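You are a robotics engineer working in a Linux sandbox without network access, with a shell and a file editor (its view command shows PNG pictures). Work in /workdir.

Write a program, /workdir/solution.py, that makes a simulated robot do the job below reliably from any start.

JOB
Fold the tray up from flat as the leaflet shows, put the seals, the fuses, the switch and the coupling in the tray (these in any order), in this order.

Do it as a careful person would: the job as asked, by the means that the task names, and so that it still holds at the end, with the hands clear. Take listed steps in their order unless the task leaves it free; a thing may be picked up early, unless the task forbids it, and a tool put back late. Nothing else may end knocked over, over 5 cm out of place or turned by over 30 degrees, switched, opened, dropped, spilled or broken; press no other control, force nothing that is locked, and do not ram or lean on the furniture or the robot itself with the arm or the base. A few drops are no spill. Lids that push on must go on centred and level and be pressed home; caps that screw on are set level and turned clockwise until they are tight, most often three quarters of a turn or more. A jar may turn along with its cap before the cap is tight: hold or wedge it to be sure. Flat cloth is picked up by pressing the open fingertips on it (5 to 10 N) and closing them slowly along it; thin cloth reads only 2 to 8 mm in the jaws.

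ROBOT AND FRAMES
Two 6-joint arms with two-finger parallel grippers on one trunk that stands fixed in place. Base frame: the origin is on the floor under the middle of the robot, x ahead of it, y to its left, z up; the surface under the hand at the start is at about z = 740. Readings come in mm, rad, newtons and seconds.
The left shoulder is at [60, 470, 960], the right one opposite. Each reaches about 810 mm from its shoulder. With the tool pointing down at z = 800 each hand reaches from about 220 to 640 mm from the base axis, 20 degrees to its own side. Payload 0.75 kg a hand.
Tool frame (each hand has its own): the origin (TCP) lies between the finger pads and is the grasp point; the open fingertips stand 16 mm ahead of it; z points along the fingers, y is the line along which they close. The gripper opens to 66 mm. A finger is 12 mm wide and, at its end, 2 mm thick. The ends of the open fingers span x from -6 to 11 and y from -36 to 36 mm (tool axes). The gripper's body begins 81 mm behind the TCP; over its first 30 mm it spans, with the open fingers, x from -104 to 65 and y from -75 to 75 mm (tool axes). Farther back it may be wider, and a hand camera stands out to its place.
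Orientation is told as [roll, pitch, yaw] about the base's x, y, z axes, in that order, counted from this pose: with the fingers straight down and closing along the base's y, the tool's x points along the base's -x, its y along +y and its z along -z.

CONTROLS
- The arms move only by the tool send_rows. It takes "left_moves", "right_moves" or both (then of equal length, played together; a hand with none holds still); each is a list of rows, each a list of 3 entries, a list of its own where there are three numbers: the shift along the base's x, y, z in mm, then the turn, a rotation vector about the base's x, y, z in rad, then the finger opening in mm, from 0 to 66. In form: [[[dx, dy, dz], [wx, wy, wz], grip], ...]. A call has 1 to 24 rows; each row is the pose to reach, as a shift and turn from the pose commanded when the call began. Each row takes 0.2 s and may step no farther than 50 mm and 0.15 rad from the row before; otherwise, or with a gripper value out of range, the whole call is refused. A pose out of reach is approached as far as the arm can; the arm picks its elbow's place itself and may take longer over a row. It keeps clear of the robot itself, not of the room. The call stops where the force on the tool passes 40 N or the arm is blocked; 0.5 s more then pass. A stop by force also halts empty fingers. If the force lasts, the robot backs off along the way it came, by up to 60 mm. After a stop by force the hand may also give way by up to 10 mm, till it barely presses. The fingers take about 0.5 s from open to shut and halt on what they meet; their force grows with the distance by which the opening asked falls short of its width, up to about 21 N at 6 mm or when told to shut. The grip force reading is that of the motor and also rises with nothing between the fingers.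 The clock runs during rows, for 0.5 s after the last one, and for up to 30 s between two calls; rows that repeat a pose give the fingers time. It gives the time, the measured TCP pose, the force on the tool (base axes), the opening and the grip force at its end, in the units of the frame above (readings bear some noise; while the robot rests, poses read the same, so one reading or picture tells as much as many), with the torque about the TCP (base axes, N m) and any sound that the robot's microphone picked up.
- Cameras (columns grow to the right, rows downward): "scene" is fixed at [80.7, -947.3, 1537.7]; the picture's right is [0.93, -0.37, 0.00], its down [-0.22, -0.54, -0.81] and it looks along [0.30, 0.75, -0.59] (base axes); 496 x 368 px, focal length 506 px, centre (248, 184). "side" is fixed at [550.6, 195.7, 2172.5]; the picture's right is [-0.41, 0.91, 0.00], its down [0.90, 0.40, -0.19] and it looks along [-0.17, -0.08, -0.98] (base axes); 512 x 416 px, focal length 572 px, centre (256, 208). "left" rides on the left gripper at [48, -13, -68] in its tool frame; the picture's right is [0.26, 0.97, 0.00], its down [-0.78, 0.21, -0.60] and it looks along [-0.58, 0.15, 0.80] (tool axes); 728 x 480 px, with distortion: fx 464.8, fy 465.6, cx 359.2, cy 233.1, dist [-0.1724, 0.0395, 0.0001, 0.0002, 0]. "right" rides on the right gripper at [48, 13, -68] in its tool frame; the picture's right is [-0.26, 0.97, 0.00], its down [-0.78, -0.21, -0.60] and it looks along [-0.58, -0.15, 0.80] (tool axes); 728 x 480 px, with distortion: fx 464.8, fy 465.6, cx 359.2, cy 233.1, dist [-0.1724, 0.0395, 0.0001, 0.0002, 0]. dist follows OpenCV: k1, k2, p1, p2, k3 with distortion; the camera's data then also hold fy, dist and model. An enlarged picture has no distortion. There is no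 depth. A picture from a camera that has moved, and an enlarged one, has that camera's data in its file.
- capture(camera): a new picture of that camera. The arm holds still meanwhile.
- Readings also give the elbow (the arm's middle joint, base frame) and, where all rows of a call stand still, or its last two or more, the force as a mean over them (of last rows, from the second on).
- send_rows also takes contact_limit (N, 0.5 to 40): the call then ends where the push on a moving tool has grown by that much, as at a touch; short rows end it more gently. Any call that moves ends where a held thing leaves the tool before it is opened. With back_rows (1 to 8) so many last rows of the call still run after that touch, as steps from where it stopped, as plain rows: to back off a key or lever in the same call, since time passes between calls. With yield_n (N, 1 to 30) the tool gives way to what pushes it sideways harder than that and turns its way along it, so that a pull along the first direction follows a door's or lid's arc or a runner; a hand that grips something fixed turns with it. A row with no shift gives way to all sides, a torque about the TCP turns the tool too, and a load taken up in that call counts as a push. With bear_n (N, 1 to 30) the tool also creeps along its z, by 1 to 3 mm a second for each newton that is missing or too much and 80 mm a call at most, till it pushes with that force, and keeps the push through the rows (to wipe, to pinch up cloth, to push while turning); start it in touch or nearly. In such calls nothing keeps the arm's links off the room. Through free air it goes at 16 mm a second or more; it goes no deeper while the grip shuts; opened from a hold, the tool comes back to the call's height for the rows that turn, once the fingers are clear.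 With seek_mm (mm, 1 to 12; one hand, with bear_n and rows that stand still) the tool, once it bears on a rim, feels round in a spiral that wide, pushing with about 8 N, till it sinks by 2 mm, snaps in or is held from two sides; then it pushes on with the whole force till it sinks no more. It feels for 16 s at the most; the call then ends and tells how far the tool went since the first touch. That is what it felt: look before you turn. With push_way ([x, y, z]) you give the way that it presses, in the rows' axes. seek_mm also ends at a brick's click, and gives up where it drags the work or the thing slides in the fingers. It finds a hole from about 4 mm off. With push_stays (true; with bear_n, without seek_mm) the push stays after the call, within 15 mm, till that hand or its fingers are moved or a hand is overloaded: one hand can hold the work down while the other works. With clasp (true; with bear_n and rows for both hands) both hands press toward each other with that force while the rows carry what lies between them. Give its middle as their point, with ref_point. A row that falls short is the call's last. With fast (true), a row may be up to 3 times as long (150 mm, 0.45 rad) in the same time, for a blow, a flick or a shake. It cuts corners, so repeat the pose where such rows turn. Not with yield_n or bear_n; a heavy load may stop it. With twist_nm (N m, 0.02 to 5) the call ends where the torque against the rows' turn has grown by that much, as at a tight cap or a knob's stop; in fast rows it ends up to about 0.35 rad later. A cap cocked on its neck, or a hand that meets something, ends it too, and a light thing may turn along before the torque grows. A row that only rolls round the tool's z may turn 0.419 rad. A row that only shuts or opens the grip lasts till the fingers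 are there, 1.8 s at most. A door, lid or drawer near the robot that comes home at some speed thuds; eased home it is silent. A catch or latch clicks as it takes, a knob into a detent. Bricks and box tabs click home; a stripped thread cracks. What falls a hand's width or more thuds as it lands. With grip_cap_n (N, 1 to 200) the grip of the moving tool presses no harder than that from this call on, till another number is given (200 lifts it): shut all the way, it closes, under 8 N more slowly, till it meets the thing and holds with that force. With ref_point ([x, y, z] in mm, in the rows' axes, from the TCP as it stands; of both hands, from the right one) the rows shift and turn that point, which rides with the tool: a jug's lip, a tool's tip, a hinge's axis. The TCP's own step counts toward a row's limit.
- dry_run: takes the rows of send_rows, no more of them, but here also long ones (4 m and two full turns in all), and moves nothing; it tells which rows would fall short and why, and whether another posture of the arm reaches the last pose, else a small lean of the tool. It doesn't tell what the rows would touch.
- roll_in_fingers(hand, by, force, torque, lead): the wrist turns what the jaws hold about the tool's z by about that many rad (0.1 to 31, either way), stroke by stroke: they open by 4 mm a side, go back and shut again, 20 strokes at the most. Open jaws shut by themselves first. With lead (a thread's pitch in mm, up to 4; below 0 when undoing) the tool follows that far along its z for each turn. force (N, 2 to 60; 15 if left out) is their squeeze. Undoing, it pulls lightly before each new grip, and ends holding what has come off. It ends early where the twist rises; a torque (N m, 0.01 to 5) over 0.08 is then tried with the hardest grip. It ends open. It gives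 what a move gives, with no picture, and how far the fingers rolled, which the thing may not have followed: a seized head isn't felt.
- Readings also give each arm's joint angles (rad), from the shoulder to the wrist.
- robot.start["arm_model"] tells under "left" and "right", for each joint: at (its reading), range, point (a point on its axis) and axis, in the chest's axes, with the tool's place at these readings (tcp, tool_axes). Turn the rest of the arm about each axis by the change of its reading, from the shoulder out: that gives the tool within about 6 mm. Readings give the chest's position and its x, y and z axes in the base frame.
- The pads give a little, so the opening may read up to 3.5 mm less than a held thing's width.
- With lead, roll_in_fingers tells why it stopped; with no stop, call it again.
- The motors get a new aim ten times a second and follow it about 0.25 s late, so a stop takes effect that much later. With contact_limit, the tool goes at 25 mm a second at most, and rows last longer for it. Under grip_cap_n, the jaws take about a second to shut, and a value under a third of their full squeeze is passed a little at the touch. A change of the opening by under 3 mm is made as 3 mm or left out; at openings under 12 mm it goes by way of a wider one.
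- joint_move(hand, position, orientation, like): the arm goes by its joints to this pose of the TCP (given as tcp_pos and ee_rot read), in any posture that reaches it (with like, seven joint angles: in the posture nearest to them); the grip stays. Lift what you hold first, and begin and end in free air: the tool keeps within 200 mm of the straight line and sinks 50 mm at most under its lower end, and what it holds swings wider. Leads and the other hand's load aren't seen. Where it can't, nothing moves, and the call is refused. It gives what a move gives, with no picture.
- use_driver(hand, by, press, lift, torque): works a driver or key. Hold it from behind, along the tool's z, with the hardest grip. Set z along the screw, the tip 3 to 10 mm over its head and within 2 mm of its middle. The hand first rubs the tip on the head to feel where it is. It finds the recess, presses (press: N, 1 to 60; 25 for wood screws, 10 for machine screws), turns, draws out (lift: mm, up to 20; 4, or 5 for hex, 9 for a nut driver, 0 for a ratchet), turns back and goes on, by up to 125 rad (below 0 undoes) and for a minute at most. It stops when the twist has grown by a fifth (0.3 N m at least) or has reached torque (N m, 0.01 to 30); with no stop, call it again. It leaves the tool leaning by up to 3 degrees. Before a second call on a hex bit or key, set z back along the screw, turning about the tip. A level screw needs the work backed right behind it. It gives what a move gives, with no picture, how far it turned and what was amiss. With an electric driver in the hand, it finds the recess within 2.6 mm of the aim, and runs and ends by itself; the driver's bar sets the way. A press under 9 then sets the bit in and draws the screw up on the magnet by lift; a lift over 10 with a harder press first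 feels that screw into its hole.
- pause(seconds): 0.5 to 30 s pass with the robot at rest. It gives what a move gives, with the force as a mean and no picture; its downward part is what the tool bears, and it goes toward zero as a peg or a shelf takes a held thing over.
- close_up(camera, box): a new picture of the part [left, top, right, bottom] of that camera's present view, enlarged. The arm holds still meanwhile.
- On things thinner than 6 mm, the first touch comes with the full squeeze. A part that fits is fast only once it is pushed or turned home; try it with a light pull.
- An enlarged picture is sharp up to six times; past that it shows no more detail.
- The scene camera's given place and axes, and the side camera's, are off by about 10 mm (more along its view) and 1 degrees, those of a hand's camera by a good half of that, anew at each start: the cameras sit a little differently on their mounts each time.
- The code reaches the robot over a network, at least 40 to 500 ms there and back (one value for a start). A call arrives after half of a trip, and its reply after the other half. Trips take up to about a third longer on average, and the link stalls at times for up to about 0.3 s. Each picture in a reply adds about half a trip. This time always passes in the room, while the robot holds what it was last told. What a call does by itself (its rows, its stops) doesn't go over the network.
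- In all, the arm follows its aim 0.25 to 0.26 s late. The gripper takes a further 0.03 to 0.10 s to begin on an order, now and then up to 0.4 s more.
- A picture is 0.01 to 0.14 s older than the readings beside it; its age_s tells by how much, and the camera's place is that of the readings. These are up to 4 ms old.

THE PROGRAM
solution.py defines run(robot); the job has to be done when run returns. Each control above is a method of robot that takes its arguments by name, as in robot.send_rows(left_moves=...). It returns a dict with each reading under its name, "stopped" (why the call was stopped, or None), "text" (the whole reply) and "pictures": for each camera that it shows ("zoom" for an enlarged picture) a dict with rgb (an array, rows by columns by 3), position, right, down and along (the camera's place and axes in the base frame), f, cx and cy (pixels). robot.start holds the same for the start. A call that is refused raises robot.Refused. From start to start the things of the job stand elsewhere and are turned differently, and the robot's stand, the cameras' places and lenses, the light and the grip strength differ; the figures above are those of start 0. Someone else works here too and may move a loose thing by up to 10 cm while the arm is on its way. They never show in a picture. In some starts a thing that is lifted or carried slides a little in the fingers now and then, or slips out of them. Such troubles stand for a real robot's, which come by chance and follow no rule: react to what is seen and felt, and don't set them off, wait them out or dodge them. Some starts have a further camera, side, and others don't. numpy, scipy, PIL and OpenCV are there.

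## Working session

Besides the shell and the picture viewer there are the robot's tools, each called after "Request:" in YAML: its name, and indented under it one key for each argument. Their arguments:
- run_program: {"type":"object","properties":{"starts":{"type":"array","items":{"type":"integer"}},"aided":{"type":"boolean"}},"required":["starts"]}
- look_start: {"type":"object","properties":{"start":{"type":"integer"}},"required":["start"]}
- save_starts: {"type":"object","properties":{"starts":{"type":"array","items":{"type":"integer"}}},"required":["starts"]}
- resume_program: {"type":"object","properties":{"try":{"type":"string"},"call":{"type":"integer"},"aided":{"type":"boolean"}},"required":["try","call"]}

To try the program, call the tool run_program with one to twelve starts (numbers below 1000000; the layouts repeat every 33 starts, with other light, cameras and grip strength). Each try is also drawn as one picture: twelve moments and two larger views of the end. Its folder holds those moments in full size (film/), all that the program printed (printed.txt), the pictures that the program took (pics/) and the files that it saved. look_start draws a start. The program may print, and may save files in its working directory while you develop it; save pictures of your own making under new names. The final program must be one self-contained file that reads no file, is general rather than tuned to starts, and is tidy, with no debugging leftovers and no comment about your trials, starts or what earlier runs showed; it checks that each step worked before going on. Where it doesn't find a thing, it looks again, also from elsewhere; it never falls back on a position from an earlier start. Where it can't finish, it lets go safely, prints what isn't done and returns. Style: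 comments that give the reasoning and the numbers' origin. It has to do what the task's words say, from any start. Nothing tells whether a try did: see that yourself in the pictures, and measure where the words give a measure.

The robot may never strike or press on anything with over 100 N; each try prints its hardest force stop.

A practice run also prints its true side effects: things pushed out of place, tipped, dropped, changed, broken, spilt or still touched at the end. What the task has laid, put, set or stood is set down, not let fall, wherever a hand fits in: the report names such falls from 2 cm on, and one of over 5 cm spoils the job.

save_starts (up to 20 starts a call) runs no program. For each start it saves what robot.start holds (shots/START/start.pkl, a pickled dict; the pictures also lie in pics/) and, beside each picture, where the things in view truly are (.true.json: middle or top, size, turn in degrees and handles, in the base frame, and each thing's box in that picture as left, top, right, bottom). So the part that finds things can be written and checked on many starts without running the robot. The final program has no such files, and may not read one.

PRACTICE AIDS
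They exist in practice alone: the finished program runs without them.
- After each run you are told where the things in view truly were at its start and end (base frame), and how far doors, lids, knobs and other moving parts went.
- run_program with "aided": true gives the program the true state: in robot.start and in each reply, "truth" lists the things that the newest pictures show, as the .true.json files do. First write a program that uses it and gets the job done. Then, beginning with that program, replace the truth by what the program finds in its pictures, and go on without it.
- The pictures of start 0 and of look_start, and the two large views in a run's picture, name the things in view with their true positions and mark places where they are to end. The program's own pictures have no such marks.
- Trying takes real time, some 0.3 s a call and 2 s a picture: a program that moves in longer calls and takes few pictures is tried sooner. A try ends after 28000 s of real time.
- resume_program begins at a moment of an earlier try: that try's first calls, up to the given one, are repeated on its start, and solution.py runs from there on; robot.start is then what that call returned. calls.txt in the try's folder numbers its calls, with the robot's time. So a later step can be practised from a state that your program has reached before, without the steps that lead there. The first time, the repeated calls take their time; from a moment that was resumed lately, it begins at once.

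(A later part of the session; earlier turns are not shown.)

View /workdir/my/b.png

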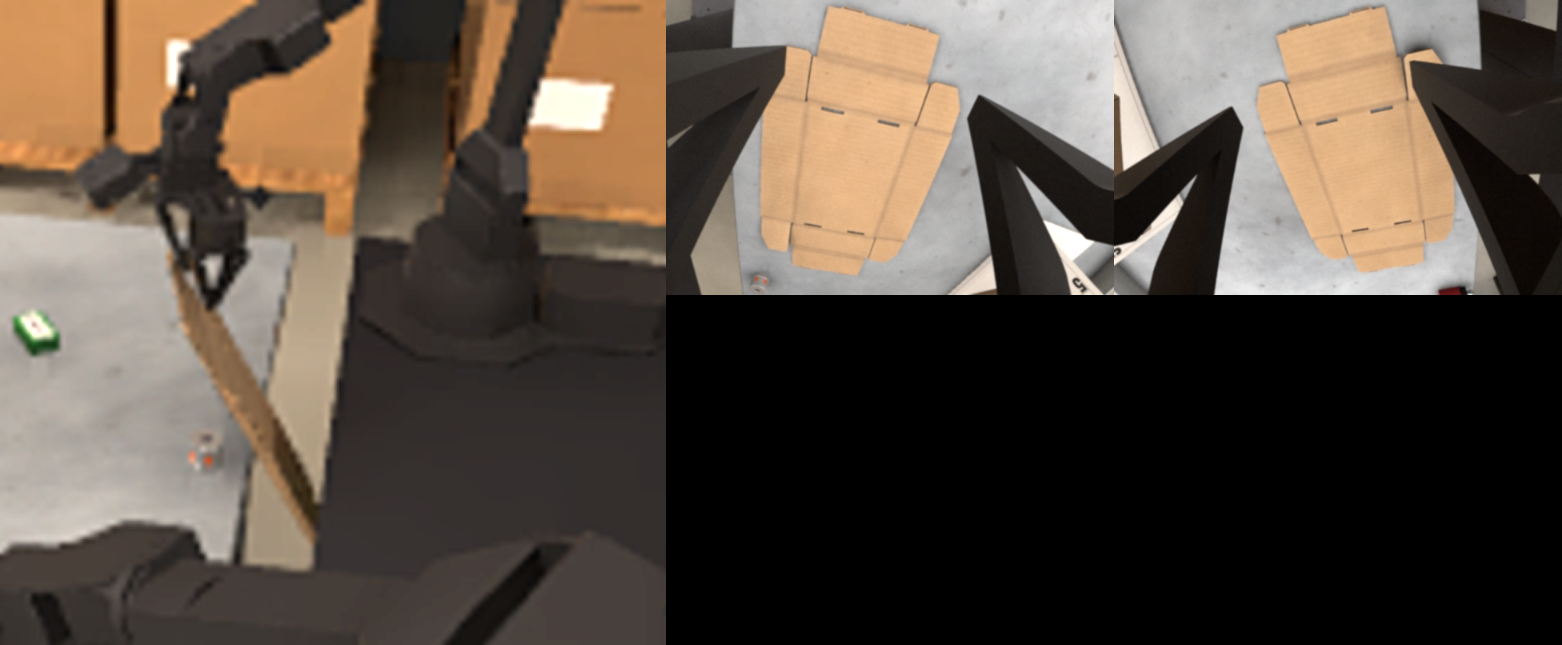

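```bash
cd /workdir; wc -l src/*.py; cat src/10_math.py src/20_arm.py src/25_room.py src/30_rig.py
```

```text
   68 src/10_math.py
  119 src/20_arm.py
   46 src/25_room.py
  214 src/30_rig.py
   99 src/35_tray.py
  248 src/40_vision.py
  143 src/45_things.py
   46 src/50_survey.py
  132 src/55_track.py
  368 src/60_fold.py
  136 src/65_plan.py
   67 src/70_parts.py
  223 src/80_job.py
   11 src/90_run.py
   49 src/dev.py
 1969 total
import contextlib
import functools
import itertools

import cv2
import numpy as np
from scipy.ndimage import map_coordinates
from scipy.optimize import least_squares
from scipy.spatial.transform import Rotation

# ---------------------------------------------------------------- geometry

TABLE = 740.0
UP = np.array([0.0, 0.0, 1.0])
FINGERS_DOWN = np.diag([-1.0, 1.0, -1.0])  # the tool's axes at roll = pitch = yaw = 0
rad, deg, norm = np.radians, np.degrees, np.linalg.norm


class Failed(Exception):
    """A step could not be done."""


class Slipped(Failed):
    """The robot stopped because what the jaws held has left them."""


def vec(*v):
    return np.array(v, float)


def unit(v):
    return np.asarray(v, float) / norm(v)


def turn(rotvec):
    return cv2.Rodrigues(np.asarray(rotvec, float))[0]


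def rotvec(R):
    return Rotation.from_matrix(R).as_rotvec()


def rot_x(a):
    c, s = np.cos(a), np.sin(a)
    return np.array([[1, 0, 0], [0, c, -s], [0, s, c]])


def rot_y(a):
    c, s = np.cos(a), np.sin(a)
    return np.array([[c, 0, s], [0, 1, 0], [-s, 0, c]])


def rot_z(a):
    c, s = np.cos(a), np.sin(a)
    return np.array([[c, -s, 0], [s, c, 0], [0, 0, 1]])


def wrap(a, period=2 * np.pi):
    return (a + period / 2) % period - period / 2


def tool_axes(along, x_hint):
    """Tool orientation whose fingers point `along` and whose x is nearest to `x_hint`."""
    z = unit(along)
    x = unit(np.asarray(x_hint, float) - z * (z @ x_hint))
    return np.column_stack([x, np.cross(z, x), z])


# ---------------------------------------------------------------- the arms

# Link sizes as robot.start["arm_model"] gives them; the fingertips stand 16 mm ahead of the TCP.
ELBOW = vec(59.55, 0, 300)
UPPER_ARM, ELBOW_BEND = norm(ELBOW), np.arctan2(ELBOW[0], ELBOW[2])
FOREARM, HAND, TIP = 300.0, 199.7, 16.0
JOINT_LOW = vec(-3.0, -1.75, 0.45, -2.2, 0.2, -3.0)    # ranges, less a stretched elbow or wrist
JOINT_HIGH = vec(3.0, 1.15, 3.05, 2.2, 2.14, 3.0)
STIFFNESS = vec(145, 200, 360, 55, 110, 30) * 1000     # N mm per rad, from pressing on the bench


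class Pose:
    """Where a hand is to be: the point `at` (tool axes, from the middle of the fingertips) goes to
    `point`; `push` is the force (N) that it is to put on what it touches there."""

    def __init__(self, point, R, gap=0.0, at=(0, 0, 0), push=(0, 0, 0)):
        self.R, self.gap, self.at = R, float(np.clip(gap, 0, 66)), vec(*at)
        self.point, self.push = vec(*point), vec(*push)

    @property
    def tip(self):
        return self.point - self.R @ self.at

    def but(self, shift=(0, 0, 0), gap=None, push=None):
        return Pose(self.point + shift, self.R, self.gap if gap is None else gap, self.at,
                    self.push if push is None else push)

    def toward(self, other, t):
        start = self.tip + self.R @ other.at
        return Pose(start + t * (other.point - start), turn(t * rotvec(other.R @ self.R.T)) @ self.R,
                    self.gap + t * (other.gap - self.gap), other.at, self.push + t * (other.push - self.push))


class Arm:
    """One arm: its kinematics, its calibration and what its motors were last told."""

    def __init__(self, name):
        self.name = name
        self.side = 1 if name == "left" else -1
        self.shoulder = vec(60, 470 * self.side, 960)
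        # Errors found by calibration: joint zeros (6), the hand camera's shift and turn on its
        # mount (3 + 3), and the shift and turn of the whole arm (3 + 3).
        self.errors = np.zeros(18)
        self.q = self.aim = self.goal = self.goal_q = self.lag = None
        self.gap, self.force, self.white = 66.0, 0.0, None

    def forward(self, q):
        """TCP and tool axes as the robot itself reckons them from joint angles."""
        m = -self.side
        R = rot_z(m * q[0]) @ rot_y(q[1])
        p = self.shoulder + R @ ELBOW
        R = R @ rot_y(q[2])
        p = p + R[:, 2] * FOREARM
        R = R @ rot_z(m * q[3]) @ rot_y(q[4]) @ rot_z(m * q[5])
        return p + R[:, 2] * HAND, R

    def inverse(self, p, R):
        """Joint angles for a TCP pose (elbow up, wrist bent down), or None."""
        m = -self.side
        w = p - R[:, 2] * HAND - self.shoulder
        c = (w @ w - UPPER_ARM ** 2 - FOREARM ** 2) / (2 * UPPER_ARM * FOREARM)
        if abs(c) > 1:
            return None
        bend, azimuth = np.arccos(c), np.arctan2(w[1], w[0])
        lean = np.arctan2(np.hypot(w[0], w[1]), w[2]) - np.arctan2(FOREARM * np.sin(bend), UPPER_ARM + FOREARM * c)
        M = (rot_z(azimuth) @ rot_y(lean + bend)).T @ R
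        return vec(m * azimuth, lean - ELBOW_BEND, bend + ELBOW_BEND, m * np.arctan2(M[1, 2], M[0, 2]),
                   np.arccos(np.clip(M[2, 2], -1, 1)), m * np.arctan2(M[2, 1], -M[2, 0]))

    def true_tool(self, q=None, errors=None):
        """Where the middle of the fingertips truly is, and the tool's true axes."""
        e = self.errors if errors is None else errors
        p, R = self.forward((self.q if q is None else q) + e[:6])
        B = turn(e[15:18])
        return self.shoulder + e[12:15] + B @ (p + R[:, 2] * TIP - self.shoulder), B @ R

    def joints_for(self, pose):
        """Joint readings at which the hand truly has this pose, or None if it is out of reach."""
        e = self.errors
        B = turn(-e[15:18])
        R = B @ pose.R
        q = self.inverse(self.shoulder + B @ (pose.tip - e[12:15] - self.shoulder) - R[:, 2] * TIP, R)
        if q is None or (q < JOINT_LOW).any() or (q > JOINT_HIGH).any():
            return None
        return q - e[:6]

    def where(self, at=(0, 0, 0)):
        tip, R = self.true_tool()
        return tip + R @ at

    def slack(self, q):
        """How far the aim must lead each joint to move it backward and forward. Friction makes this
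        dead band; at shoulder and elbow it is lopsided, as gravity helps one way."""
        reach = np.sin(q[1] + ELBOW_BEND)
        return (vec(-3.3, -22.6 - 33 * reach, -12.5, -3.5, -4, -3.5) / 1000,
                vec(3.3, 2.1 - 7 * reach, 2.1, 3.5, 4.5, 3.5) / 1000)

    def give(self, q, pose):
        """How far the aim must lie beyond each joint for the hand to push with pose.push."""
        if not pose.push.any():
            return np.zeros(6)
        points = [p + R @ (pose.at + TIP * UP) for p, R in map(self.forward, q + np.vstack([np.zeros(6), 1e-5 * np.eye(6)]))]
        return (np.array(points[1:]) - points[0]) / 1e-5 @ pose.push / STIFFNESS

    def aims_along(self, poses):
        """Motor aims that take the joints through these poses in spite of their friction."""
        aims, q, lag, give = [], self.goal_q, self.lag, self.give(self.goal_q, self.goal)
        for pose in poses:
            new = self.joints_for(pose)
            if new is None:
                raise Failed(f"the {self.name} hand can't reach {pose.tip.round()}")
            # The lead swings over to the other side of the band within 1/12 of the band's width.
            new_give = self.give(new, pose)
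            lag = np.clip(lag + 12 * (new - q + new_give - give), *self.slack(new))
            q, give = new, new_give
            aims.append((q + lag + give, pose, q, lag))
        return aims


# ---------------------------------------------------------------- clearance

# A hand as balls (x, y, z, radius; tool axes from the fingertips): the rail, the bracket that stands
# out to x = -104, the hand camera, the body up to the wrist.
HAND_BALLS = np.array([(0, y, -113, 20) for y in (-57, -28, 28, 57)]
                      + [(-85, 0, -122, 28), (-45, 0, -122, 28), (48, 0, -100, 24),
                         (0, 0, -140, 42), (0, 0, -180, 35), (0, 0, -216, 35)], float)
DECK = vec(182, 835)  # the robot's own deck reaches to this x and z


def arm_balls(arm, q, gap, errors=None):
    """Middles and radii of balls that fill a hand and its forearm; the first six are the fingers."""
    tip, R = arm.true_tool(q, errors)
    fingers = [(3, s * (gap / 2 + 0.2 * d), -d, 5 + 0.2 * d) for s in (1, -1) for d in (25, 50, 75)]
    balls = np.vstack([fingers, HAND_BALLS])
    middles = tip + balls[:, :3] @ R.T
    elbow = arm.shoulder + rot_z(-arm.side * q[0]) @ rot_y(q[1]) @ ELBOW
    forearm = middles[-1] + np.outer((0.2, 0.4, 0.6, 0.8), elbow - middles[-1])
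    return np.vstack([middles, forearm]), np.r_[balls[:, 3], [32] * 4]


def ball_gap(a, b):
    return (norm(a[0][:, None] - b[0], axis=2) - a[1][:, None] - b[1]).min()


def deck_gap(balls):
    middles, radii = balls
    return (np.hypot(np.maximum(middles[:, 0] - DECK[0], 0), np.maximum(middles[:, 2] - DECK[1], 0)) - radii).min()


class Room:
    """What the hands keep clear of: bench, deck, leaflet and the loose parts."""

    def __init__(self):
        self.leaflet = None   # middle of its lower edge, and its axes: along that edge, up the sheet, out of it
        self.parts = []
        self.card = np.zeros((1, 3))   # points on what stands up of the tray, for the ways between strokes

    def gap(self, balls):
        middles, radii = balls
        gaps = [middles[6:, 2] - radii[6:] - TABLE, deck_gap(balls)]
        if self.leaflet is not None:
            p = (middles - self.leaflet[0]) @ self.leaflet[1]
            gaps.append(norm(p - np.clip(p, (-210, 0, -150), (210, 297, 0)), axis=1) - radii)
        gaps += [part.distance(middles) - radii for part in self.parts]
        return min(g.min() for g in gaps)
GLIDE_STEP = vec(0.07, 0.06, 0.07, 0.12, 0.1, 0.13)  # rad a row
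AMPLE = 20.0                                        # mm of clearance past which more is no better


def rest_pose(arm):
    return Pose((310, 330 * arm.side, 910), rot_z(-0.5 * arm.side) @ FINGERS_DOWN, 66)


class Rig:
    """The robot, moved in true coordinates."""

    def __init__(self, robot):
        self.robot = robot
        self.left, self.right = self.arms = Arm("left"), Arm("right")
        self.clicks, self.room = 0, Room()
        self.doubt, self.chance = 0, np.random.default_rng(0)   # doubt: how often running a step has come to nothing
        self.read(robot.start)

    def call(self, control, **arguments):
        try:
            reply = self.read(getattr(self.robot, control)(**arguments))
        except self.robot.Refused as refusal:
            raise Failed(f"{control} was refused: {refusal}")
        self.clicks += sum(line.count("click") for line in reply["text"].splitlines() if line.startswith("heard"))
        return reply

    def read(self, reply):
        for arm in self.arms:
            # The TCP reading is less noisy than the joints' own.
            R = Rotation.from_euler("xyz", reply[arm.name + "_ee_rot"]).as_matrix() @ FINGERS_DOWN
            joints = np.delete(reply[arm.name + "_joint angles"], 2)
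            q = arm.inverse(vec(*reply[arm.name + "_tcp_pos"]), R)
            arm.q = q if q is not None and abs(q - joints).max() < 0.02 else joints
            arm.gap, arm.force = reply[arm.name + "_finger_gap"], norm(reply[arm.name + "_wrist_force"])
        return reply

    def jump(self, arm, pose):
        """Move by the joints through free air. This also makes the motors' aim known exactly."""
        q = arm.joints_for(pose)
        if q is None:
            raise Failed(f"the {arm.name} hand can't reach {pose.tip.round()}")
        p, R = arm.forward(q)
        self.call("joint_move", hand=arm.name, position=p.tolist(), like=np.insert(q, 2, 0).tolist(),
                  orientation=Rotation.from_matrix(R @ FINGERS_DOWN).as_euler("xyz").tolist())
        self.resync(arm, q, pose.gap)

    def resync(self, arm, aim, gap):
        """Go on from where the arm has truly got to."""
        arm.aim, arm.goal_q, arm.lag = aim, arm.q, np.clip(aim - arm.q, *arm.slack(arm.q))
        arm.goal = Pose(*arm.true_tool(), gap)

    def move(self, ways, step=25.0, **options):
        """Take each arm through its list of poses, `step` mm a row; the n-th poses are reached
        together. Returns why the robot stopped short, or None."""
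        ways = {arm: way if isinstance(way, list) else [way] for arm, way in ways.items()}
        fine = {arm: [] for arm in ways}
        for i in range(max(map(len, ways.values()))):
            legs = {arm: (fine[arm][-1] if fine[arm] else arm.goal, way[min(i, len(way) - 1)])
                    for arm, way in ways.items()}
            # A turn counts as the arc that it makes 220 mm out, about the hand's length.
            size = max(max(norm(b.tip - a.tip), 220 * norm(rotvec(b.R @ a.R.T))) for a, b in legs.values())
            n = max(1, int(np.ceil(size / step - 1e-6)))
            for arm, (a, b) in legs.items():
                fine[arm] += [a.toward(b, k / n) for k in range(1, n + 1)]
        return self.play({arm: arm.aims_along(poses) for arm, poses in fine.items()}, **options)

    def glide(self, goals):
        """Take hands through free air to their poses, evenly in the joints."""
        ways = {}
        for arm, pose in goals.items():
            q = arm.joints_for(pose)
            if q is None:
                raise Failed(f"the {arm.name} hand can't reach {pose.tip.round()}")
            ways[arm] = arm.goal_q, q
        n = max(2, int(np.ceil(max(abs((b - a) / GLIDE_STEP).max() for a, b in ways.values()))))
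        return self.play({arm: arm.aims_along([Pose(*arm.true_tool(a + (b - a) * k / n), goals[arm].gap) for k in range(1, n)]
                                              + [goals[arm]]) for arm, (a, b) in ways.items()})

    def play(self, aims, **options):
        rows = []
        last = {arm: arm.aim for arm in aims}
        for i in range(len(next(iter(aims.values())))):
            parts = 1  # a row may step 50 mm and 0.15 rad at most
            for arm in aims:
                (p, R), (p2, R2) = arm.forward(last[arm]), arm.forward(aims[arm][i][0])
                parts = max(parts, int(max(norm(p2 - p) / 45, norm(rotvec(R2 @ R.T)) / 0.14)) + 1)
            rows += [{arm: (last[arm] + (aims[arm][i][0] - last[arm]) * k / parts, *aims[arm][i][1:]) for arm in aims}
                     for k in range(1, parts + 1)]
            last = {arm: aims[arm][i][0] for arm in aims}
        for i in range(0, len(rows), 24):
            batch, moves = rows[i:i + 24], {}
            for arm in aims:
                p0, R0 = arm.forward(arm.aim)
                moves[arm.name + "_moves"] = [[(p - p0).tolist(), rotvec(R @ R0.T).tolist(), row[arm][1].gap]
                                              for row in batch for p, R in [arm.forward(row[arm][0])]]
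            reply = self.call("send_rows", **moves, **options)
            for arm in aims:
                arm.aim, arm.goal, arm.goal_q, arm.lag = batch[-1][arm]
            if reply["stopped"]:
                raise (Slipped if "left the tool" in reply["stopped"] else Failed)(reply["stopped"])
            if "out of reach" in reply["text"]:
                raise Failed("a move was cut short")

    def shift(self, arm, by, gap, **options):
        """Set the jaws, then shift a hand from wherever its motors now aim."""
        n = min(21, int(norm(by) / 12) + 1)
        rows = [[(by * max(k, 0) / n).tolist(), [0, 0, 0], float(gap)] for k in range(-2, n + 1)]
        self.call("send_rows", **{arm.name + "_moves": rows}, **options)

    def withdraw(self):
        """After a stop the motors' aim isn't known: let go, draw both hands straight out, and start afresh."""
        for arm in sorted(self.arms, key=lambda arm: arm.gap):
            for _ in range(3):
                tip, R = arm.true_tool()
                way = unit(UP - R[:, 2])
                if tip[2] < TABLE + 115:
                    self.shift(arm, way * (TABLE + 135 - tip[2]) / way[2], min(66, arm.gap + 14))
        for arm in self.arms:
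            pose = Pose(*arm.true_tool(), arm.gap)
            self.jump(arm, max((pose.but(shift) for shift in ((0, 0, 15), (25, 0, 15), (-25, 25 * arm.side, 15))),
                               key=lambda pose: min(self.clearance(arm, pose), 5)))
        self.rest()

    def rest(self, arms=None):
        """The hand that is farther out on its own side goes first."""
        for arm in sorted(arms or self.arms, key=lambda arm: -arm.side * arm.goal.tip[1]):
            if norm(arm.goal.tip - rest_pose(arm).tip) > 1:
                self.travel(arm, rest_pose(arm))

    def settle(self, arm, within=0.7, tries=3, axes=(0, 1, 2)):
        """Nudge a hand in free air till it is where it was sent."""
        for _ in range(tries):
            if norm((arm.where(arm.goal.at) - arm.goal.point)[list(axes)]) < within:
                break
            miss = arm.goal_q - arm.q
            low, high = arm.slack(arm.q)
            # A joint that has to go on is led by what it lacks; one that has to go back crosses the band.
            lead = arm.aim - arm.q
            lag = np.where(miss > 0, np.maximum(lead, high), np.minimum(lead, low))
            lag = np.where(abs(miss) < 0.0008, arm.aim - arm.goal_q, lag)
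            self.play({arm: [(arm.goal_q + lag, arm.goal, arm.goal_q, lag)]})

    def other(self, arm):
        return self.right if arm is self.left else self.left

    def clearance(self, arm, pose):
        """How far (mm) an arm in this pose is from the room and the other arm."""
        q, other = arm.joints_for(pose), self.other(arm)
        if q is None:
            return -np.inf
        balls = arm_balls(arm, q, pose.gap)
        return min(self.room.gap(balls), ball_gap(balls, arm_balls(other, other.goal_q, other.goal.gap)))

    def sweep(self, stroke):
        """An arm's least clearance (mm) in a stroke from the room, from the card and from the ends of its reach;
        none if a pose is out of reach or a joint would have to unwind. Notes the balls that the arm fills."""
        arm = stroke.arm
        joints = [arm.joints_for(pose) for pose in stroke.keys]
        if any(q is None for q in joints) or abs(np.diff(joints, axis=0)).max() > 2:
            return -np.inf
        balls = [arm_balls(arm, q, pose.gap) for q, pose in zip(joints, stroke.keys)]
        spare = min(min(self.room.gap(b), 600 - norm(b[0][15] - arm.shoulder), 100 * (q[4] - 0.15),
                        100 * (JOINT_HIGH - q).min() + 5, 100 * (q - JOINT_LOW)[[0, 1, 3, 5]].min() + 5)
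                    for b, q in zip(balls, joints))
        # The robot cuts a move short where the motors' aim, as it reckons it, comes near the deck.
        spare = min([spare] + [deck_gap(arm_balls(arm, q + arm.give(q, pose), pose.gap, np.zeros(18))) - 4
                               for q, pose in zip(joints, stroke.keys)])
        first = 6 if stroke.touches else 0
        for (middles, radii), card in zip(balls, stroke.card):
            if len(card):
                spare = min(spare, 4 + ball_gap((middles[first:], radii[first:]), (card, 0)))
        stroke.balls = np.vstack([b[0] for b in balls]), np.concatenate([b[1] for b in balls])
        return spare

    def choose(self, *option_lists):
        """From each list of strokes (one list a hand) take the one that has most clearance and least
        cost; in doubt, with some chance in it, so that a retry goes another way. Returns the score and the strokes."""
        for stroke in itertools.chain(*option_lists):
            stroke.cost += 4 * self.doubt * self.chance.random()
        lists = [[(stroke, min(spare, AMPLE)) for stroke in options for spare in [self.sweep(stroke)] if spare > 0]
                 for options in option_lists]
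        best = -np.inf, None
        for picks in itertools.product(*lists):
            strokes, spares = zip(*picks)
            spare, cost = min(spares), sum(stroke.cost for stroke in strokes)
            if len(strokes) == 2 and spare - cost > best[0]:
                spare = min(spare, ball_gap(strokes[0].balls, strokes[1].balls))
            if spare > 0 and spare - cost > best[0]:
                best = spare - cost, strokes
        return best

    def travel(self, arm, pose):
        """Take a hand through free air to a pose, round its own side if the direct way is too close."""
        other = self.other(arm)
        fixed = arm_balls(other, other.goal_q, other.goal.gap)

        def spare(way):
            joints = [arm.goal_q] + [arm.joints_for(p) for p in way]
            if any(q is None for q in joints):
                return -np.inf
            balls = [arm_balls(arm, a + (b - a) * t, 66) for a, b in zip(joints, joints[1:]) for t in np.arange(1, 10) / 10]
            return min(min(self.room.gap(b), ball_gap(b, fixed), ball_gap(b, (self.room.card, 22)), b[0][:6, 2].min() - TABLE - 65, 12)
                       for b in balls)
        ways = [[pose]]
        for aside in (vec(0, 0, 60), vec(-25, 110 * arm.side, 40)):
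            ways += [[pose.but(aside), pose], [arm.goal.but(aside), pose], [arm.goal.but(aside), pose.but(aside), pose]]
        ways += [[arm.goal.but(aside), rest_pose(arm), pose.but(aside), pose], [rest_pose(arm), pose]]
        for stop in max(ways, key=spare):
            self.glide({arm: stop})

    def look(self, arm):
        return View(self.robot.capture(camera=arm.name)["pictures"][arm.name], arm, arm.q)
```

```bash
cd /workdir; cat src/35_tray.py src/60_fold.py
```

```text
# ---------------------------------------------------------------- the tray

# Tray frame: origin on the bench under the middle of the floor, y along the tray, x across it, away
# from the robot. Sizes are measured in rectified pictures of the flat blank.
CARD = 3.0
HALF_WIDTH, HALF_LENGTH, WALL_EDGE = 66.5, 108.2, 119.3
EAR_CREASE, TOP_CREASE, INNER_CREASE, INNER_EDGE = 105.0, 161.4, 168.2, 219.0
SIGNS = (1, -1)

# Each panel: the panel that it hangs on, a point of the crease, and the way out from it when flat.
CREASES = {}
for s in SIGNS:
    CREASES["wall", s] = None, vec(s * HALF_WIDTH, 0, CARD / 2), vec(s, 0, 0)
    CREASES["outer", s] = None, vec(0, s * HALF_LENGTH, CARD / 2), vec(0, s, 0)
    CREASES["top", s] = ("outer", s), vec(0, s * TOP_CREASE, CARD / 2), vec(0, s, 0)
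    CREASES["inner", s] = ("top", s), vec(0, s * INNER_CREASE, CARD / 2), vec(0, s, 0)
    for end in SIGNS:
        CREASES["ear", s, end] = ("wall", s), vec(0, end * EAR_CREASE, CARD / 2), vec(0, end, 0)

# The panels' corners in the flat blank.
SHAPES = {None: vec((66.5, -108.2), (66.5, 108.2), (-66.5, 108.2), (-66.5, -108.2))}
for s in SIGNS:
    SHAPES["wall", s] = vec((66.5, -105.5), (119.3, -105.5), (119.3, 105.5), (66.5, 105.5)) * (s, 1)
    SHAPES["outer", s] = vec((68, 108.2), (68, 161.4), (-68, 161.4), (-68, 108.2)) * (1, s)
    SHAPES["top", s] = vec((64, 161.4), (64, 168.2), (-64, 168.2), (-64, 161.4)) * (1, s)
    SHAPES["inner", s] = vec((64, 168.2), (61, 219), (-61, 219), (-64, 168.2)) * (1, s)
    for end in SIGNS:
        SHAPES["ear", s, end] = vec((117.3, 105), (114.8, 142.3), (101.6, 167.4), (73.5, 167.4), (69.8, 163.5), (69.8, 105)) * (s, end)
RIMS = {name: np.array([(*(a + (b - a) * t), CARD / 2) for a, b in zip(corners, np.roll(corners, -1, 0))
                        for t in np.arange(0, 1, 14 / max(14, norm(b - a)))]) for name, corners in SHAPES.items()}


def end_folds(end, top):
    """The angles of an end that is rolled over its ears."""
    return {("outer", end): 90, ("top", end): top, ("inner", end): 179 - top, ("ear", 1, end): 90, ("ear", -1, end): 90}


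CAUGHT, HOME = 70, 79  # the angle of its top crease before and after the tabs click into their slots


class Frame:
    """The tray's place on the bench, and the angle by which each panel is folded."""

    def __init__(self, x, y, yaw, folds=None):
        self.numbers, self.yaw = vec(x, y, yaw), yaw
        self.origin, self.R = vec(x, y, TABLE), rot_z(yaw)
        self.folds = dict(folds or dict.fromkeys(CREASES, 0.0))
        self.known = {None: (self.R, self.origin)}

    def at(self, *p):
        return self.origin + np.asarray(p[0] if len(p) == 1 else p, float) @ self.R.T

    def way(self, *v):
        return np.asarray(v[0] if len(v) == 1 else v, float) @ self.R.T

    def local(self, p):
        return (p - self.origin) @ self.R

    def moved(self, x, y, yaw):
        return Frame(*self.numbers + (x, y, yaw), self.folds)

    def folded(self, degrees):
        return Frame(*self.numbers, {**self.folds, **{panel: rad(a) for panel, a in degrees.items()}})

    def angle(self, *name):
        return deg(self.folds[name])

    def shut(self, end):
        return self.angle("outer", end) > STANDING and self.angle("top", end) + self.angle("inner", end) > 170

    def distance(self, other):
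        """How unlike two trays are, a degree counting as a millimetre."""
        return (norm(self.origin - other.origin) + deg(abs(self.yaw - other.yaw))
                + sum(abs(self.angle(*name) - other.angle(*name)) for name in CREASES))

    def panel(self, name):
        """Turn and shift that take a panel from the flat blank to its place in the base frame."""
        if name not in self.known:
            parent, crease, out = CREASES[name]
            R, shift = self.panel(parent)
            fold = turn(vec(out[1], -out[0], 0) * self.folds[name])
            self.known[name] = R @ fold, shift + R @ (crease - fold @ crease)
        return self.known[name]

    def panels(self):
        return tuple(map(np.array, zip(*map(self.panel, SHAPES))))

    def on(self, name, *p):
        """Where a point of the flat blank is now."""
        R, shift = self.panel(name)
        return shift + np.asarray(p[0] if len(p) == 1 else p, float) @ R.T

    def hand(self, along, x_hint):
        return tool_axes(self.way(along), self.way(x_hint))

    def card_points(self, changes=({},)):
        """Points along the rims of all panels that stand off the bench, as the tray goes through these changes."""
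        points = np.vstack([self.folded(change).on(name, RIMS[name]) for change in changes for name in CREASES])
        return points[points[:, 2] > TABLE + 8]
# ---------------------------------------------------------------- folding strokes

YIELD = 15.0  # degrees up to which a crease springs all the way back


def kept(bend):
    """The angle that a crease keeps after it was bent this far."""
    return 0.62 * (bend - YIELD)


class Stroke:
    """One way for one hand to do a step: its key poses (the first in free air), the card's points at each of
    them, whether the fingers are meant to touch that card, and a cost (in mm of clearance) for being second best."""
    card, touches, cost = (), True, 0.0


def lowest_corner(R):
    """The tool x of that corner of a fingertip (which spans x = -1 to 9) that is lowest."""
    return 4 - 5 * np.clip(R[2, 0] * 20, -1, 1)


class Hold(Stroke):
    """The shut fingers pin a flat panel to the bench, leaning out of the other hand's way."""

    PRESS = 18.0  # N; with the joints' friction on top, much more trips the robot's 40 N stop
    touches = False

    def __init__(self, arm, tray, spot, lean, spin, card):
        R = tray.hand((0, -arm.side * np.sin(lean), -np.cos(lean)), (0, arm.side, 0)) @ rot_z(spin)
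        self.arm, self.pose = arm, Pose(tray.at(*spot, CARD), R, 0, (lowest_corner(R), 0, 0))
        self.keys, self.card = [self.pose.but(85 * UP), self.pose.but(push=-self.PRESS * UP)], [(), card]
        self.cost = 10 * lean + abs(spin) + abs(spot[1]) / 6 * (abs(spot[1]) < HALF_LENGTH)

    def press(self, rig):
        rig.travel(self.arm, self.keys[0])
        rig.move({self.arm: self.pose.but(7 * UP)}, 15)
        rig.move({self.arm: [self.pose, self.keys[1]]}, 3)
        if self.arm.force > 34:
            rig.move({self.arm: self.pose.but(push=-max(self.PRESS + 31 - self.arm.force, 13) * UP)})

    def lift(self, rig):
        rig.move({self.arm: [self.pose, self.pose.but(6 * UP)]}, 3)
        rig.move({self.arm: self.keys[0]})


def holds(arm, tray, spots, card):
    return [Hold(arm, tray, spot, lean, spin, card)
            for spot in spots for lean in (0.2, 0.4, 0.55, 0.7) for spin in (0, np.pi / 2, -np.pi / 2, np.pi)]


class StartEar(Stroke):
    """The flat blank offers only its 3 mm edge. One finger presses next to an ear's crease, the other
    squeezes the ear's end, and the hand rolls about the first: friction takes the ear along."""

    PRESS, SQUEEZE = 17.0, 5.0  # N; the ear needs 0.7 N, and a harder squeeze pops the soft pad off the edge
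    LEVEL, ROLL = -2.2, 32.0    # degrees; the first puts the outer fingertip just over the bench
    WIDTH = 62.5

    def __init__(self, arm, tray, side, lean, flip):
        self.arm, self.ear = arm, ("ear", side, arm.side)
        self.spot, self.axis = tray.at(88 * side, EAR_CREASE * arm.side, CARD), tray.way(arm.side, 0, 0)
        # The hand leans, if it must, along the crease toward its shoulder.
        back = self.axis * np.sign(self.axis @ (arm.shoulder - self.spot))
        self.R = tool_axes(-np.cos(lean) * UP - np.sin(lean) * back, flip * back)
        self.outer = np.sign(self.R[:, 1] @ tray.way(0, arm.side, 0))
        self.keys = [self.pose(self.LEVEL).but(80 * UP)] + [self.pose(a, self.PRESS) for a in np.linspace(self.LEVEL, self.ROLL, 4)]
        self.cost = 20 * abs(lean)

    def pose(self, roll, press=0.0, gap=66, span=66):
        return Pose(self.spot, turn(self.axis * rad(roll)) @ self.R, gap,
                    (lowest_corner(self.R), -self.outer * span / 2, 0), -press * UP)

    def work(self, rig):
        arm, roll = self.arm, self.LEVEL
        rig.travel(arm, self.keys[0])
        rig.move({arm: self.pose(roll).but(8 * UP)})
        rig.settle(arm, 1.0, axes=(0, 1))
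        rig.move({arm: [self.pose(roll), self.keys[1]]}, 3)
        rig.move({arm: [self.pose(roll, self.PRESS, 0, self.WIDTH)] * 6}, grip_cap_n=self.SQUEEZE)
        while roll < self.ROLL and arm.gap > self.WIDTH - 14:
            roll = min(roll + 12, self.ROLL)
            rig.move({arm: self.pose(roll, self.PRESS, 0, self.WIDTH)}, 6)
        # Open and roll back before rising, or the outer finger hooks the ear.
        rig.move({arm: [self.pose(roll, 0, 0, arm.gap), self.pose(roll, 0, 66, arm.gap).but(3 * UP)]}, 8)
        rig.move({arm: [self.pose(roll).but(3 * UP), self.pose(self.LEVEL).but(5 * UP)]}, 12)
        rig.move({arm: self.keys[0]})


def ear_starts(arm, tray, side):
    return [StartEar(arm, tray, side, lean, flip) for lean in (0, 0.15, -0.15, 0.3, -0.3, 0.45) for flip in (1, -1)]


def dragging(tray, goal, lift):
    """The motion, as a turn and a shift for t from 0 to 1, that slides the tray to another place."""
    def motion(t):
        now = Frame(*tray.numbers + np.clip(1.5 * t - 0.25, 0, 1) * (goal.numbers - tray.numbers))
        R = now.R @ tray.R.T
        return R, now.origin - R @ tray.origin + lift * min(1, 6 * t, 0.15 + 6 * (1 - t)) * UP
    return motion


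def tipping(tray, panel, angle):
    """The motion that tips the tray about a panel's crease while that panel lies still."""
    _, crease, out = CREASES[panel]

    def motion(t):
        R = turn(tray.way(np.cross(UP, out)) * rad(angle * t))
        return R, tray.at(crease) - R @ tray.at(crease)
    return motion


class Grip(Stroke):
    """The jaws take hold of the card and move the tray."""

    def __init__(self, arm, pose, width, squeeze, motion, card, entry=None):
        self.arm, self.pose, self.width, self.squeeze, self.motion = arm, pose, width, squeeze, motion
        self.entry = entry or pose
        self.keys = [self.entry.but(70 * UP)] + [self.moved(t, pose.gap) for t in np.linspace(0, 1, 4)]
        self.card = [()] + [card @ R.T + shift for R, shift in map(motion, np.linspace(0, 1, 4))]

    def moved(self, t, gap=0):
        R, shift = self.motion(t)
        return Pose(R @ self.pose.point + shift, R @ self.pose.R, gap, self.pose.at)

    def holds(self):
        return self.width - 4 < self.arm.gap < self.width + 4

    def take(self, rig):
        arm = self.arm
        rig.travel(arm, self.keys[0])
        rig.move({arm: self.entry.but(20 * UP)})
        rig.settle(arm, 1.0)
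        rig.move({arm: self.entry}, 4)
        rig.settle(arm, 1.0)
        rig.move({arm: [self.pose] + [self.moved(0)] * 4}, 6, grip_cap_n=5)
        rig.move({arm: [self.moved(0)] * 2}, grip_cap_n=self.squeeze)
        return self.holds()

    def carry(self, rig, start, end):
        rig.move({self.arm: [self.moved(t) for t in np.linspace(start, end, 13)[1:]]}, 10)

    def let_go(self, rig):
        open_ = self.arm.goal.but(gap=self.pose.gap)
        rig.move({self.arm: [open_] * 3})
        rig.move({self.arm: open_.but(70 * UP)}, 15)


def gripping(arm, tray, lean, flip):
    """Tool axes for jaws that close across the tray, leaning toward their own end of it."""
    return tray.hand((0, -arm.side * np.sin(lean), -np.cos(lean)), (0, flip * arm.side, 0))


def ear_grips(arm, tray, side, motion):
    """A started ear stands clear of the end wall beside it, so the jaws can take it by its two side edges."""
    grips, card = [], tray.card_points()
    for lean, flip in itertools.product((0, 0.15, 0.3, -0.15), (1, -1)):
        R = gripping(arm, tray, lean, flip)
        pose = Pose(tray.at(92.5 * side, (130 + 15 * lean) * arm.side, CARD + 1), R, 62, (lowest_corner(R), 0, 0))
        grips.append(Grip(arm, pose, 45, 11, motion, card))
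        grips[-1].cost = 20 * abs(lean)
    return grips


def wall_grips(arm, tray, side, motion):
    grips, card = [], tray.card_points()
    for y, lean, flip in itertools.product((45, 80), (0.1, 0.3, 0.5, 0.7), (1, -1)):
        pose = Pose(tray.on(("wall", side), side * (WALL_EDGE - 9), y * arm.side, CARD / 2), gripping(arm, tray, lean, flip), 30, (4, 0, -8))
        grips.append(Grip(arm, pose, 2, 15, motion, card))
        grips[-1].cost = 10 * lean + y / 20
    return grips


def tipped_points(tray, panel, motion):
    """Points on the rims of all that rises while this panel is pinned."""
    def rises(name):
        return name is None or name != panel and rises(CREASES[name][0])
    rims = np.vstack([tray.on(name, RIMS[name]) for name in SHAPES if rises(name)])
    points = np.vstack([rims @ R.T + shift for R, shift in map(motion, (0, 0.5, 1))])
    return points[points[:, 2] > TABLE + 8]


def drag(grip, rig):
    if grip.take(rig):
        grip.carry(rig, 0, 1)
    grip.let_go(rig)


def tip_up(grip, rig, hold):
    """A crease is too stiff to be bent by friction on a flat panel's edge. So one hand pins the panel and
    the other tips the rest of the tray up: that gives the crease a set, and the panel stands off the bench."""
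    if grip.take(rig):
        hold.press(rig)
        grip.carry(rig, 0, 1)
        grip.carry(rig, 1, 0.4)
        hold.lift(rig)
        grip.carry(rig, 0.4, 0)
    grip.let_go(rig)


class PushWall(Stroke):
    """One open finger, slanted like a ramp, takes a long wall round its crease."""

    RAMP, GAP, DEPTH = 0.2, 50.0, 11.0
    FORCE, PRELOAD = 4.0, 3.0  # N: what bends the crease, and the push toward it that keeps the edge on the ramp

    def __init__(self, arm, tray, side, y, lean, flip, bend):
        self.arm, self.tray, self.side, self.y, self.bend = arm, tray, side, y, bend
        self.wall = "wall", side
        self.start = deg(tray.folds[self.wall])
        self.R = turn(tray.way(0, side * self.RAMP, 0)) @ gripping(arm, tray, lean, flip)
        self.finger = vec(lowest_corner(self.R), np.sign(self.R[:, 1] @ tray.way(side, 0, 0)) * self.GAP / 2, 0)
        angles = np.linspace(self.start, bend, 4)
        self.keys = [self.pose(self.start, 9).but(75 * UP)] + [self.pose(a) for a in angles]
        self.card = [()] + [tray.card_points([{self.wall: a}]) for a in angles]
        self.cost = 10 * lean + abs(y) / 12

    def pose(self, angle, off=0.0):
        tray = self.tray.folded({self.wall: angle})
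        R = tray.panel(self.wall)[0]
        load = 0 if off else np.clip((angle - self.start) / YIELD, 0, 1)
        push = load * (self.FORCE * R[:, 2] - self.PRELOAD * np.clip((70 - angle) / 30, 0, 1) * self.side * R[:, 0])
        if angle < 90 - deg(self.RAMP):
            # The wall's edge rides on the finger's face, above the tip,
            depth = min(self.DEPTH + 8 * load * np.clip((75 - angle) / 25, 0, 1), (WALL_EDGE - HALF_WIDTH) * np.sin(rad(angle)) - 2)
            return Pose(tray.on(self.wall, self.side * (WALL_EDGE + off), self.y, 0), self.R, self.GAP, self.finger - depth * UP, push)
        # and later the tip bears on the wall's back.
        return Pose(tray.on(self.wall, self.side * (WALL_EDGE - self.DEPTH), self.y, -off), self.R, self.GAP, self.finger, push)

    def reached(self):
        x, _, z = self.tray.local(self.arm.where(self.finger)) - (self.side * HALF_WIDTH, 0, CARD / 2)
        return deg(np.arctan2(z, self.side * x) + CARD / 2 / np.hypot(x, z))

    def work(self, rig, hold):
        arm = self.arm
        hold.press(rig)
        rig.travel(arm, self.keys[0])
        rig.move({arm: self.pose(self.start, 9)}, 15)
        rig.move({arm: [self.pose(a) for a in np.arange(self.start, self.bend - 8, 4)]}, 4)
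        aim = self.bend - 8
        for _ in range(4):
            aim += np.clip(self.bend - self.reached(), 2, 12)
            rig.move({arm: self.pose(aim)}, 3)
            if self.reached() > self.bend - 1.5:
                break
        rest = kept(self.bend) - 8
        rig.move({arm: [self.pose(a, 0.1) for a in np.arange(self.bend - 10, rest, -10)] + [self.pose(rest, 12)]}, 10)
        rig.move({arm: arm.goal.but(60 * UP)})
        hold.lift(rig)


def wall_pushes(arm, tray, side, bend):
    return [PushWall(arm, tray, side, y * arm.side, lean, flip, bend)
            for y in (45, 70, 92) for lean in (0.1, 0.3, 0.5) for flip in (1, -1)]


def ear_turns(arm, tray, side, bend):
    """Pushed from behind, an ear tilts its wall inward and digs into the end wall; so the jaws take it by its
    faces and turn with it. They hold it 48 mm out, where the inner finger still fits beside the wall at the end.
    Where the wrist can't roll that far, the open jaws come down already turned by `lead` degrees."""
    ear, spot = ("ear", side, arm.side), (side * 98, arm.side * 153, CARD / 2)
    grips = []
    for lead, flip in itertools.product((0, 20, 35), (1, -1)):
        start = deg(tray.folds[ear]) + lead
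        R0, shift0 = tray.folded({ear: start}).panel(ear)

        def motion(t, start=start, R0=R0, shift0=shift0):
            R, shift = tray.folded({ear: start + t * (bend - start)}).panel(ear)
            return R @ R0.T, shift - R @ R0.T @ shift0 + min(1.5, 6 * t) * UP
        R = tool_axes(-side * R0[:, 0], flip * R0[:, 1])
        grips.append(Grip(arm, Pose(R0 @ spot + shift0, R, 36, (4, 0, 0)), 2, 8, motion, np.zeros((0, 3)),
                          Pose(tray.on(ear, spot), R, 36, (4, 0, 0))))
        grips[-1].cost, grips[-1].rest = lead / 5, (kept(bend) - start) / (bend - start)
    return grips


def turn_ear(grip, rig, hold):
    hold.press(rig)
    if grip.take(rig):
        grip.carry(rig, 0, 0.5)
        grip.carry(rig, 0.5, 1)
        grip.carry(rig, 1, grip.rest)
    grip.let_go(rig)
    hold.lift(rig)


class RollEnd(Stroke):
    """The shut fingers scoop an end flap up and push its inner wall over the ears. The jaws open on the way, so
    that one finger backs the outer wall while the other takes the inner wall down, and close to click it home."""

    WIDE = 47.0  # the opening at which both fingers first touch
    LOW = 13.0   # the tabs scrape over the floor at the end, and jam unless they are pushed from this low
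    TOP, THICK = 54.7, 9.4  # the height and thickness of the doubled wall

    def __init__(self, arm, tray, lean, tilt, flip):
        self.arm, self.tray, self.lean, self.tilt, self.flip = arm, tray, lean, tilt, flip
        self.home = Pose(self.pose(270).tip, self.hand(0))
        # The way in, and the slope of the inner wall from which the roll then goes on.
        if tray.shut(arm.side):
            self.way_in, self.start = [self.home.but(70 * UP, 36), self.home.but(gap=36)], 270
        elif tray.angle("top", arm.side) + tray.angle("inner", arm.side) > 45:
            self.way_in, self.start = self.astride(), 179
        else:
            entry = Pose(tray.at(0, (INNER_EDGE + 14) * arm.side, 8), self.hand(lean), 0, (4, 0, 0))
            self.way_in, self.start = [entry.but(80 * UP), entry, self.pose(5)], 10
        self.keys = self.way_in[:2] + [self.pose(a) for a in (10, 60, 100, 150, 210, 270) if a >= self.start]
        self.cost = 20 * abs(tilt) + 20 * (0.75 - lean)

    def hand(self, lean):
        return turn(self.tray.way(0, self.tilt, 0)) @ self.tray.hand((0, -self.arm.side * np.sin(lean), -np.cos(lean)), (self.flip, 0, 0))

    def astride(self):
        """A flap that has sprung back half curled is taken between the open jaws."""
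        end, R = self.arm.side, self.hand(0.6)
        middle = (self.tray.on(("outer", end), 0, TOP_CREASE * end, 0) + self.tray.on(("inner", end), 0, INNER_EDGE * end, 0)) / 2
        return [Pose(middle + R[:, 2] * (TABLE + z - middle[2]) / R[2, 2], R, 66, (4, 0, 0)) for z in (125, 45)]

    def pose(self, slope):
        """The pose at which the inner wall has turned this far from flat: 270 degrees is home."""
        end = self.arm.side
        outer = min(0.88 * slope, 90)  # till it stands, the outer wall leaves the other two creases an eighth of the bend
        curl = slope - outer
        top = np.clip(curl - 13, curl / 2, 99)  # the top crease gives first, till the top lies on the ears
        tray = self.tray.folded({("outer", end): outer, ("top", end): top, ("inner", end): curl - top})
        point = tray.on(("inner", end), 0, (INNER_CREASE + np.interp(curl, (60, 150), (33, 43))) * end, 0)
        if curl > 150:
            point[2] = TABLE + self.LOW + abs(curl - 160) / 8
        lean = np.interp(curl, (60, 90, 110, 125), (self.lean, 0.38, 0.1, 0))
        across = HALF_LENGTH + 1 - end * self.tray.local(point)[1]
        gap = across / np.cos(lean) if curl > 60 else np.interp(slope, (55, 85), (0, self.WIDE))
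        R = self.hand(lean)
        # It takes 1 N to raise the outer wall and 3 N to curl the rest; once both fingers touch, they balance.
        push = tray.panel(("inner", end))[0][:, 2] * np.interp(slope, (15, 40, 95, 115, 150, 180), (0, 1, 1, 3, 3, 0))
        return Pose(point, R, gap, (4, -np.sign(R[:, 1] @ self.tray.way(0, end, 0)) * gap / 2, 0), push)

    def pinch(self, lean, height):
        """The shut jaws sit astride the doubled wall, their tips at this height, and lean inward about its top."""
        end, depth = self.arm.side, self.TOP - height
        R = self.hand(-lean)
        gap = self.THICK * np.cos(lean) + (depth + self.THICK * np.sin(lean)) * np.tan(lean)
        outer = np.sign(R[:, 1] @ self.tray.way(0, end, 0))
        return Pose(self.tray.at(0, (HALF_LENGTH + 1.1) * end, self.TOP), R, 0, (4, outer * gap / 2, -depth), -6 * UP)

    def work(self, rig, hold):
        arm = self.arm
        hold.press(rig)
        rig.travel(arm, self.keys[0])
        rig.move({arm: self.way_in[1:]}, 12)
        rig.move({arm: [self.pose(s) for s in range(self.start, 136, 5)] or arm.goal}, 12, grip_cap_n=200)
        clicks = rig.clicks
        try:
            # In one call: between two, the robot would take the closing fold for a thing that slips out.
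            rig.move({arm: [self.pose(s) for s in range(max(self.start, 144), 271, 7)] + [self.home] * 3}, 30)
        except Slipped:
            pass
        hold.lift(rig)
        # The tabs now stand on the floor just short of their slots. Leaning the jaws levers them on, and down.
        rig.move({arm: [arm.goal] * 3}, grip_cap_n=12)
        height = self.tray.local(arm.where())[2]
        for lean in (0, 4, 8, 12, 16, 20):
            if rig.clicks < clicks + 2 and arm.gap < 22:
                rig.move({arm: self.pinch(rad(lean), height)}, 4)
        open_ = Pose(*arm.true_tool(), 34)
        rig.move({arm: [open_] * 3})
        rig.move({arm: Pose(open_.tip + 80 * UP, open_.R, 34)}, 15)


def end_rolls(arm, tray):
    return [RollEnd(arm, tray, lean, tilt, flip) for lean in (0.75, 0.6) for tilt in (0, -0.2, 0.2) for flip in (1, -1)]
```

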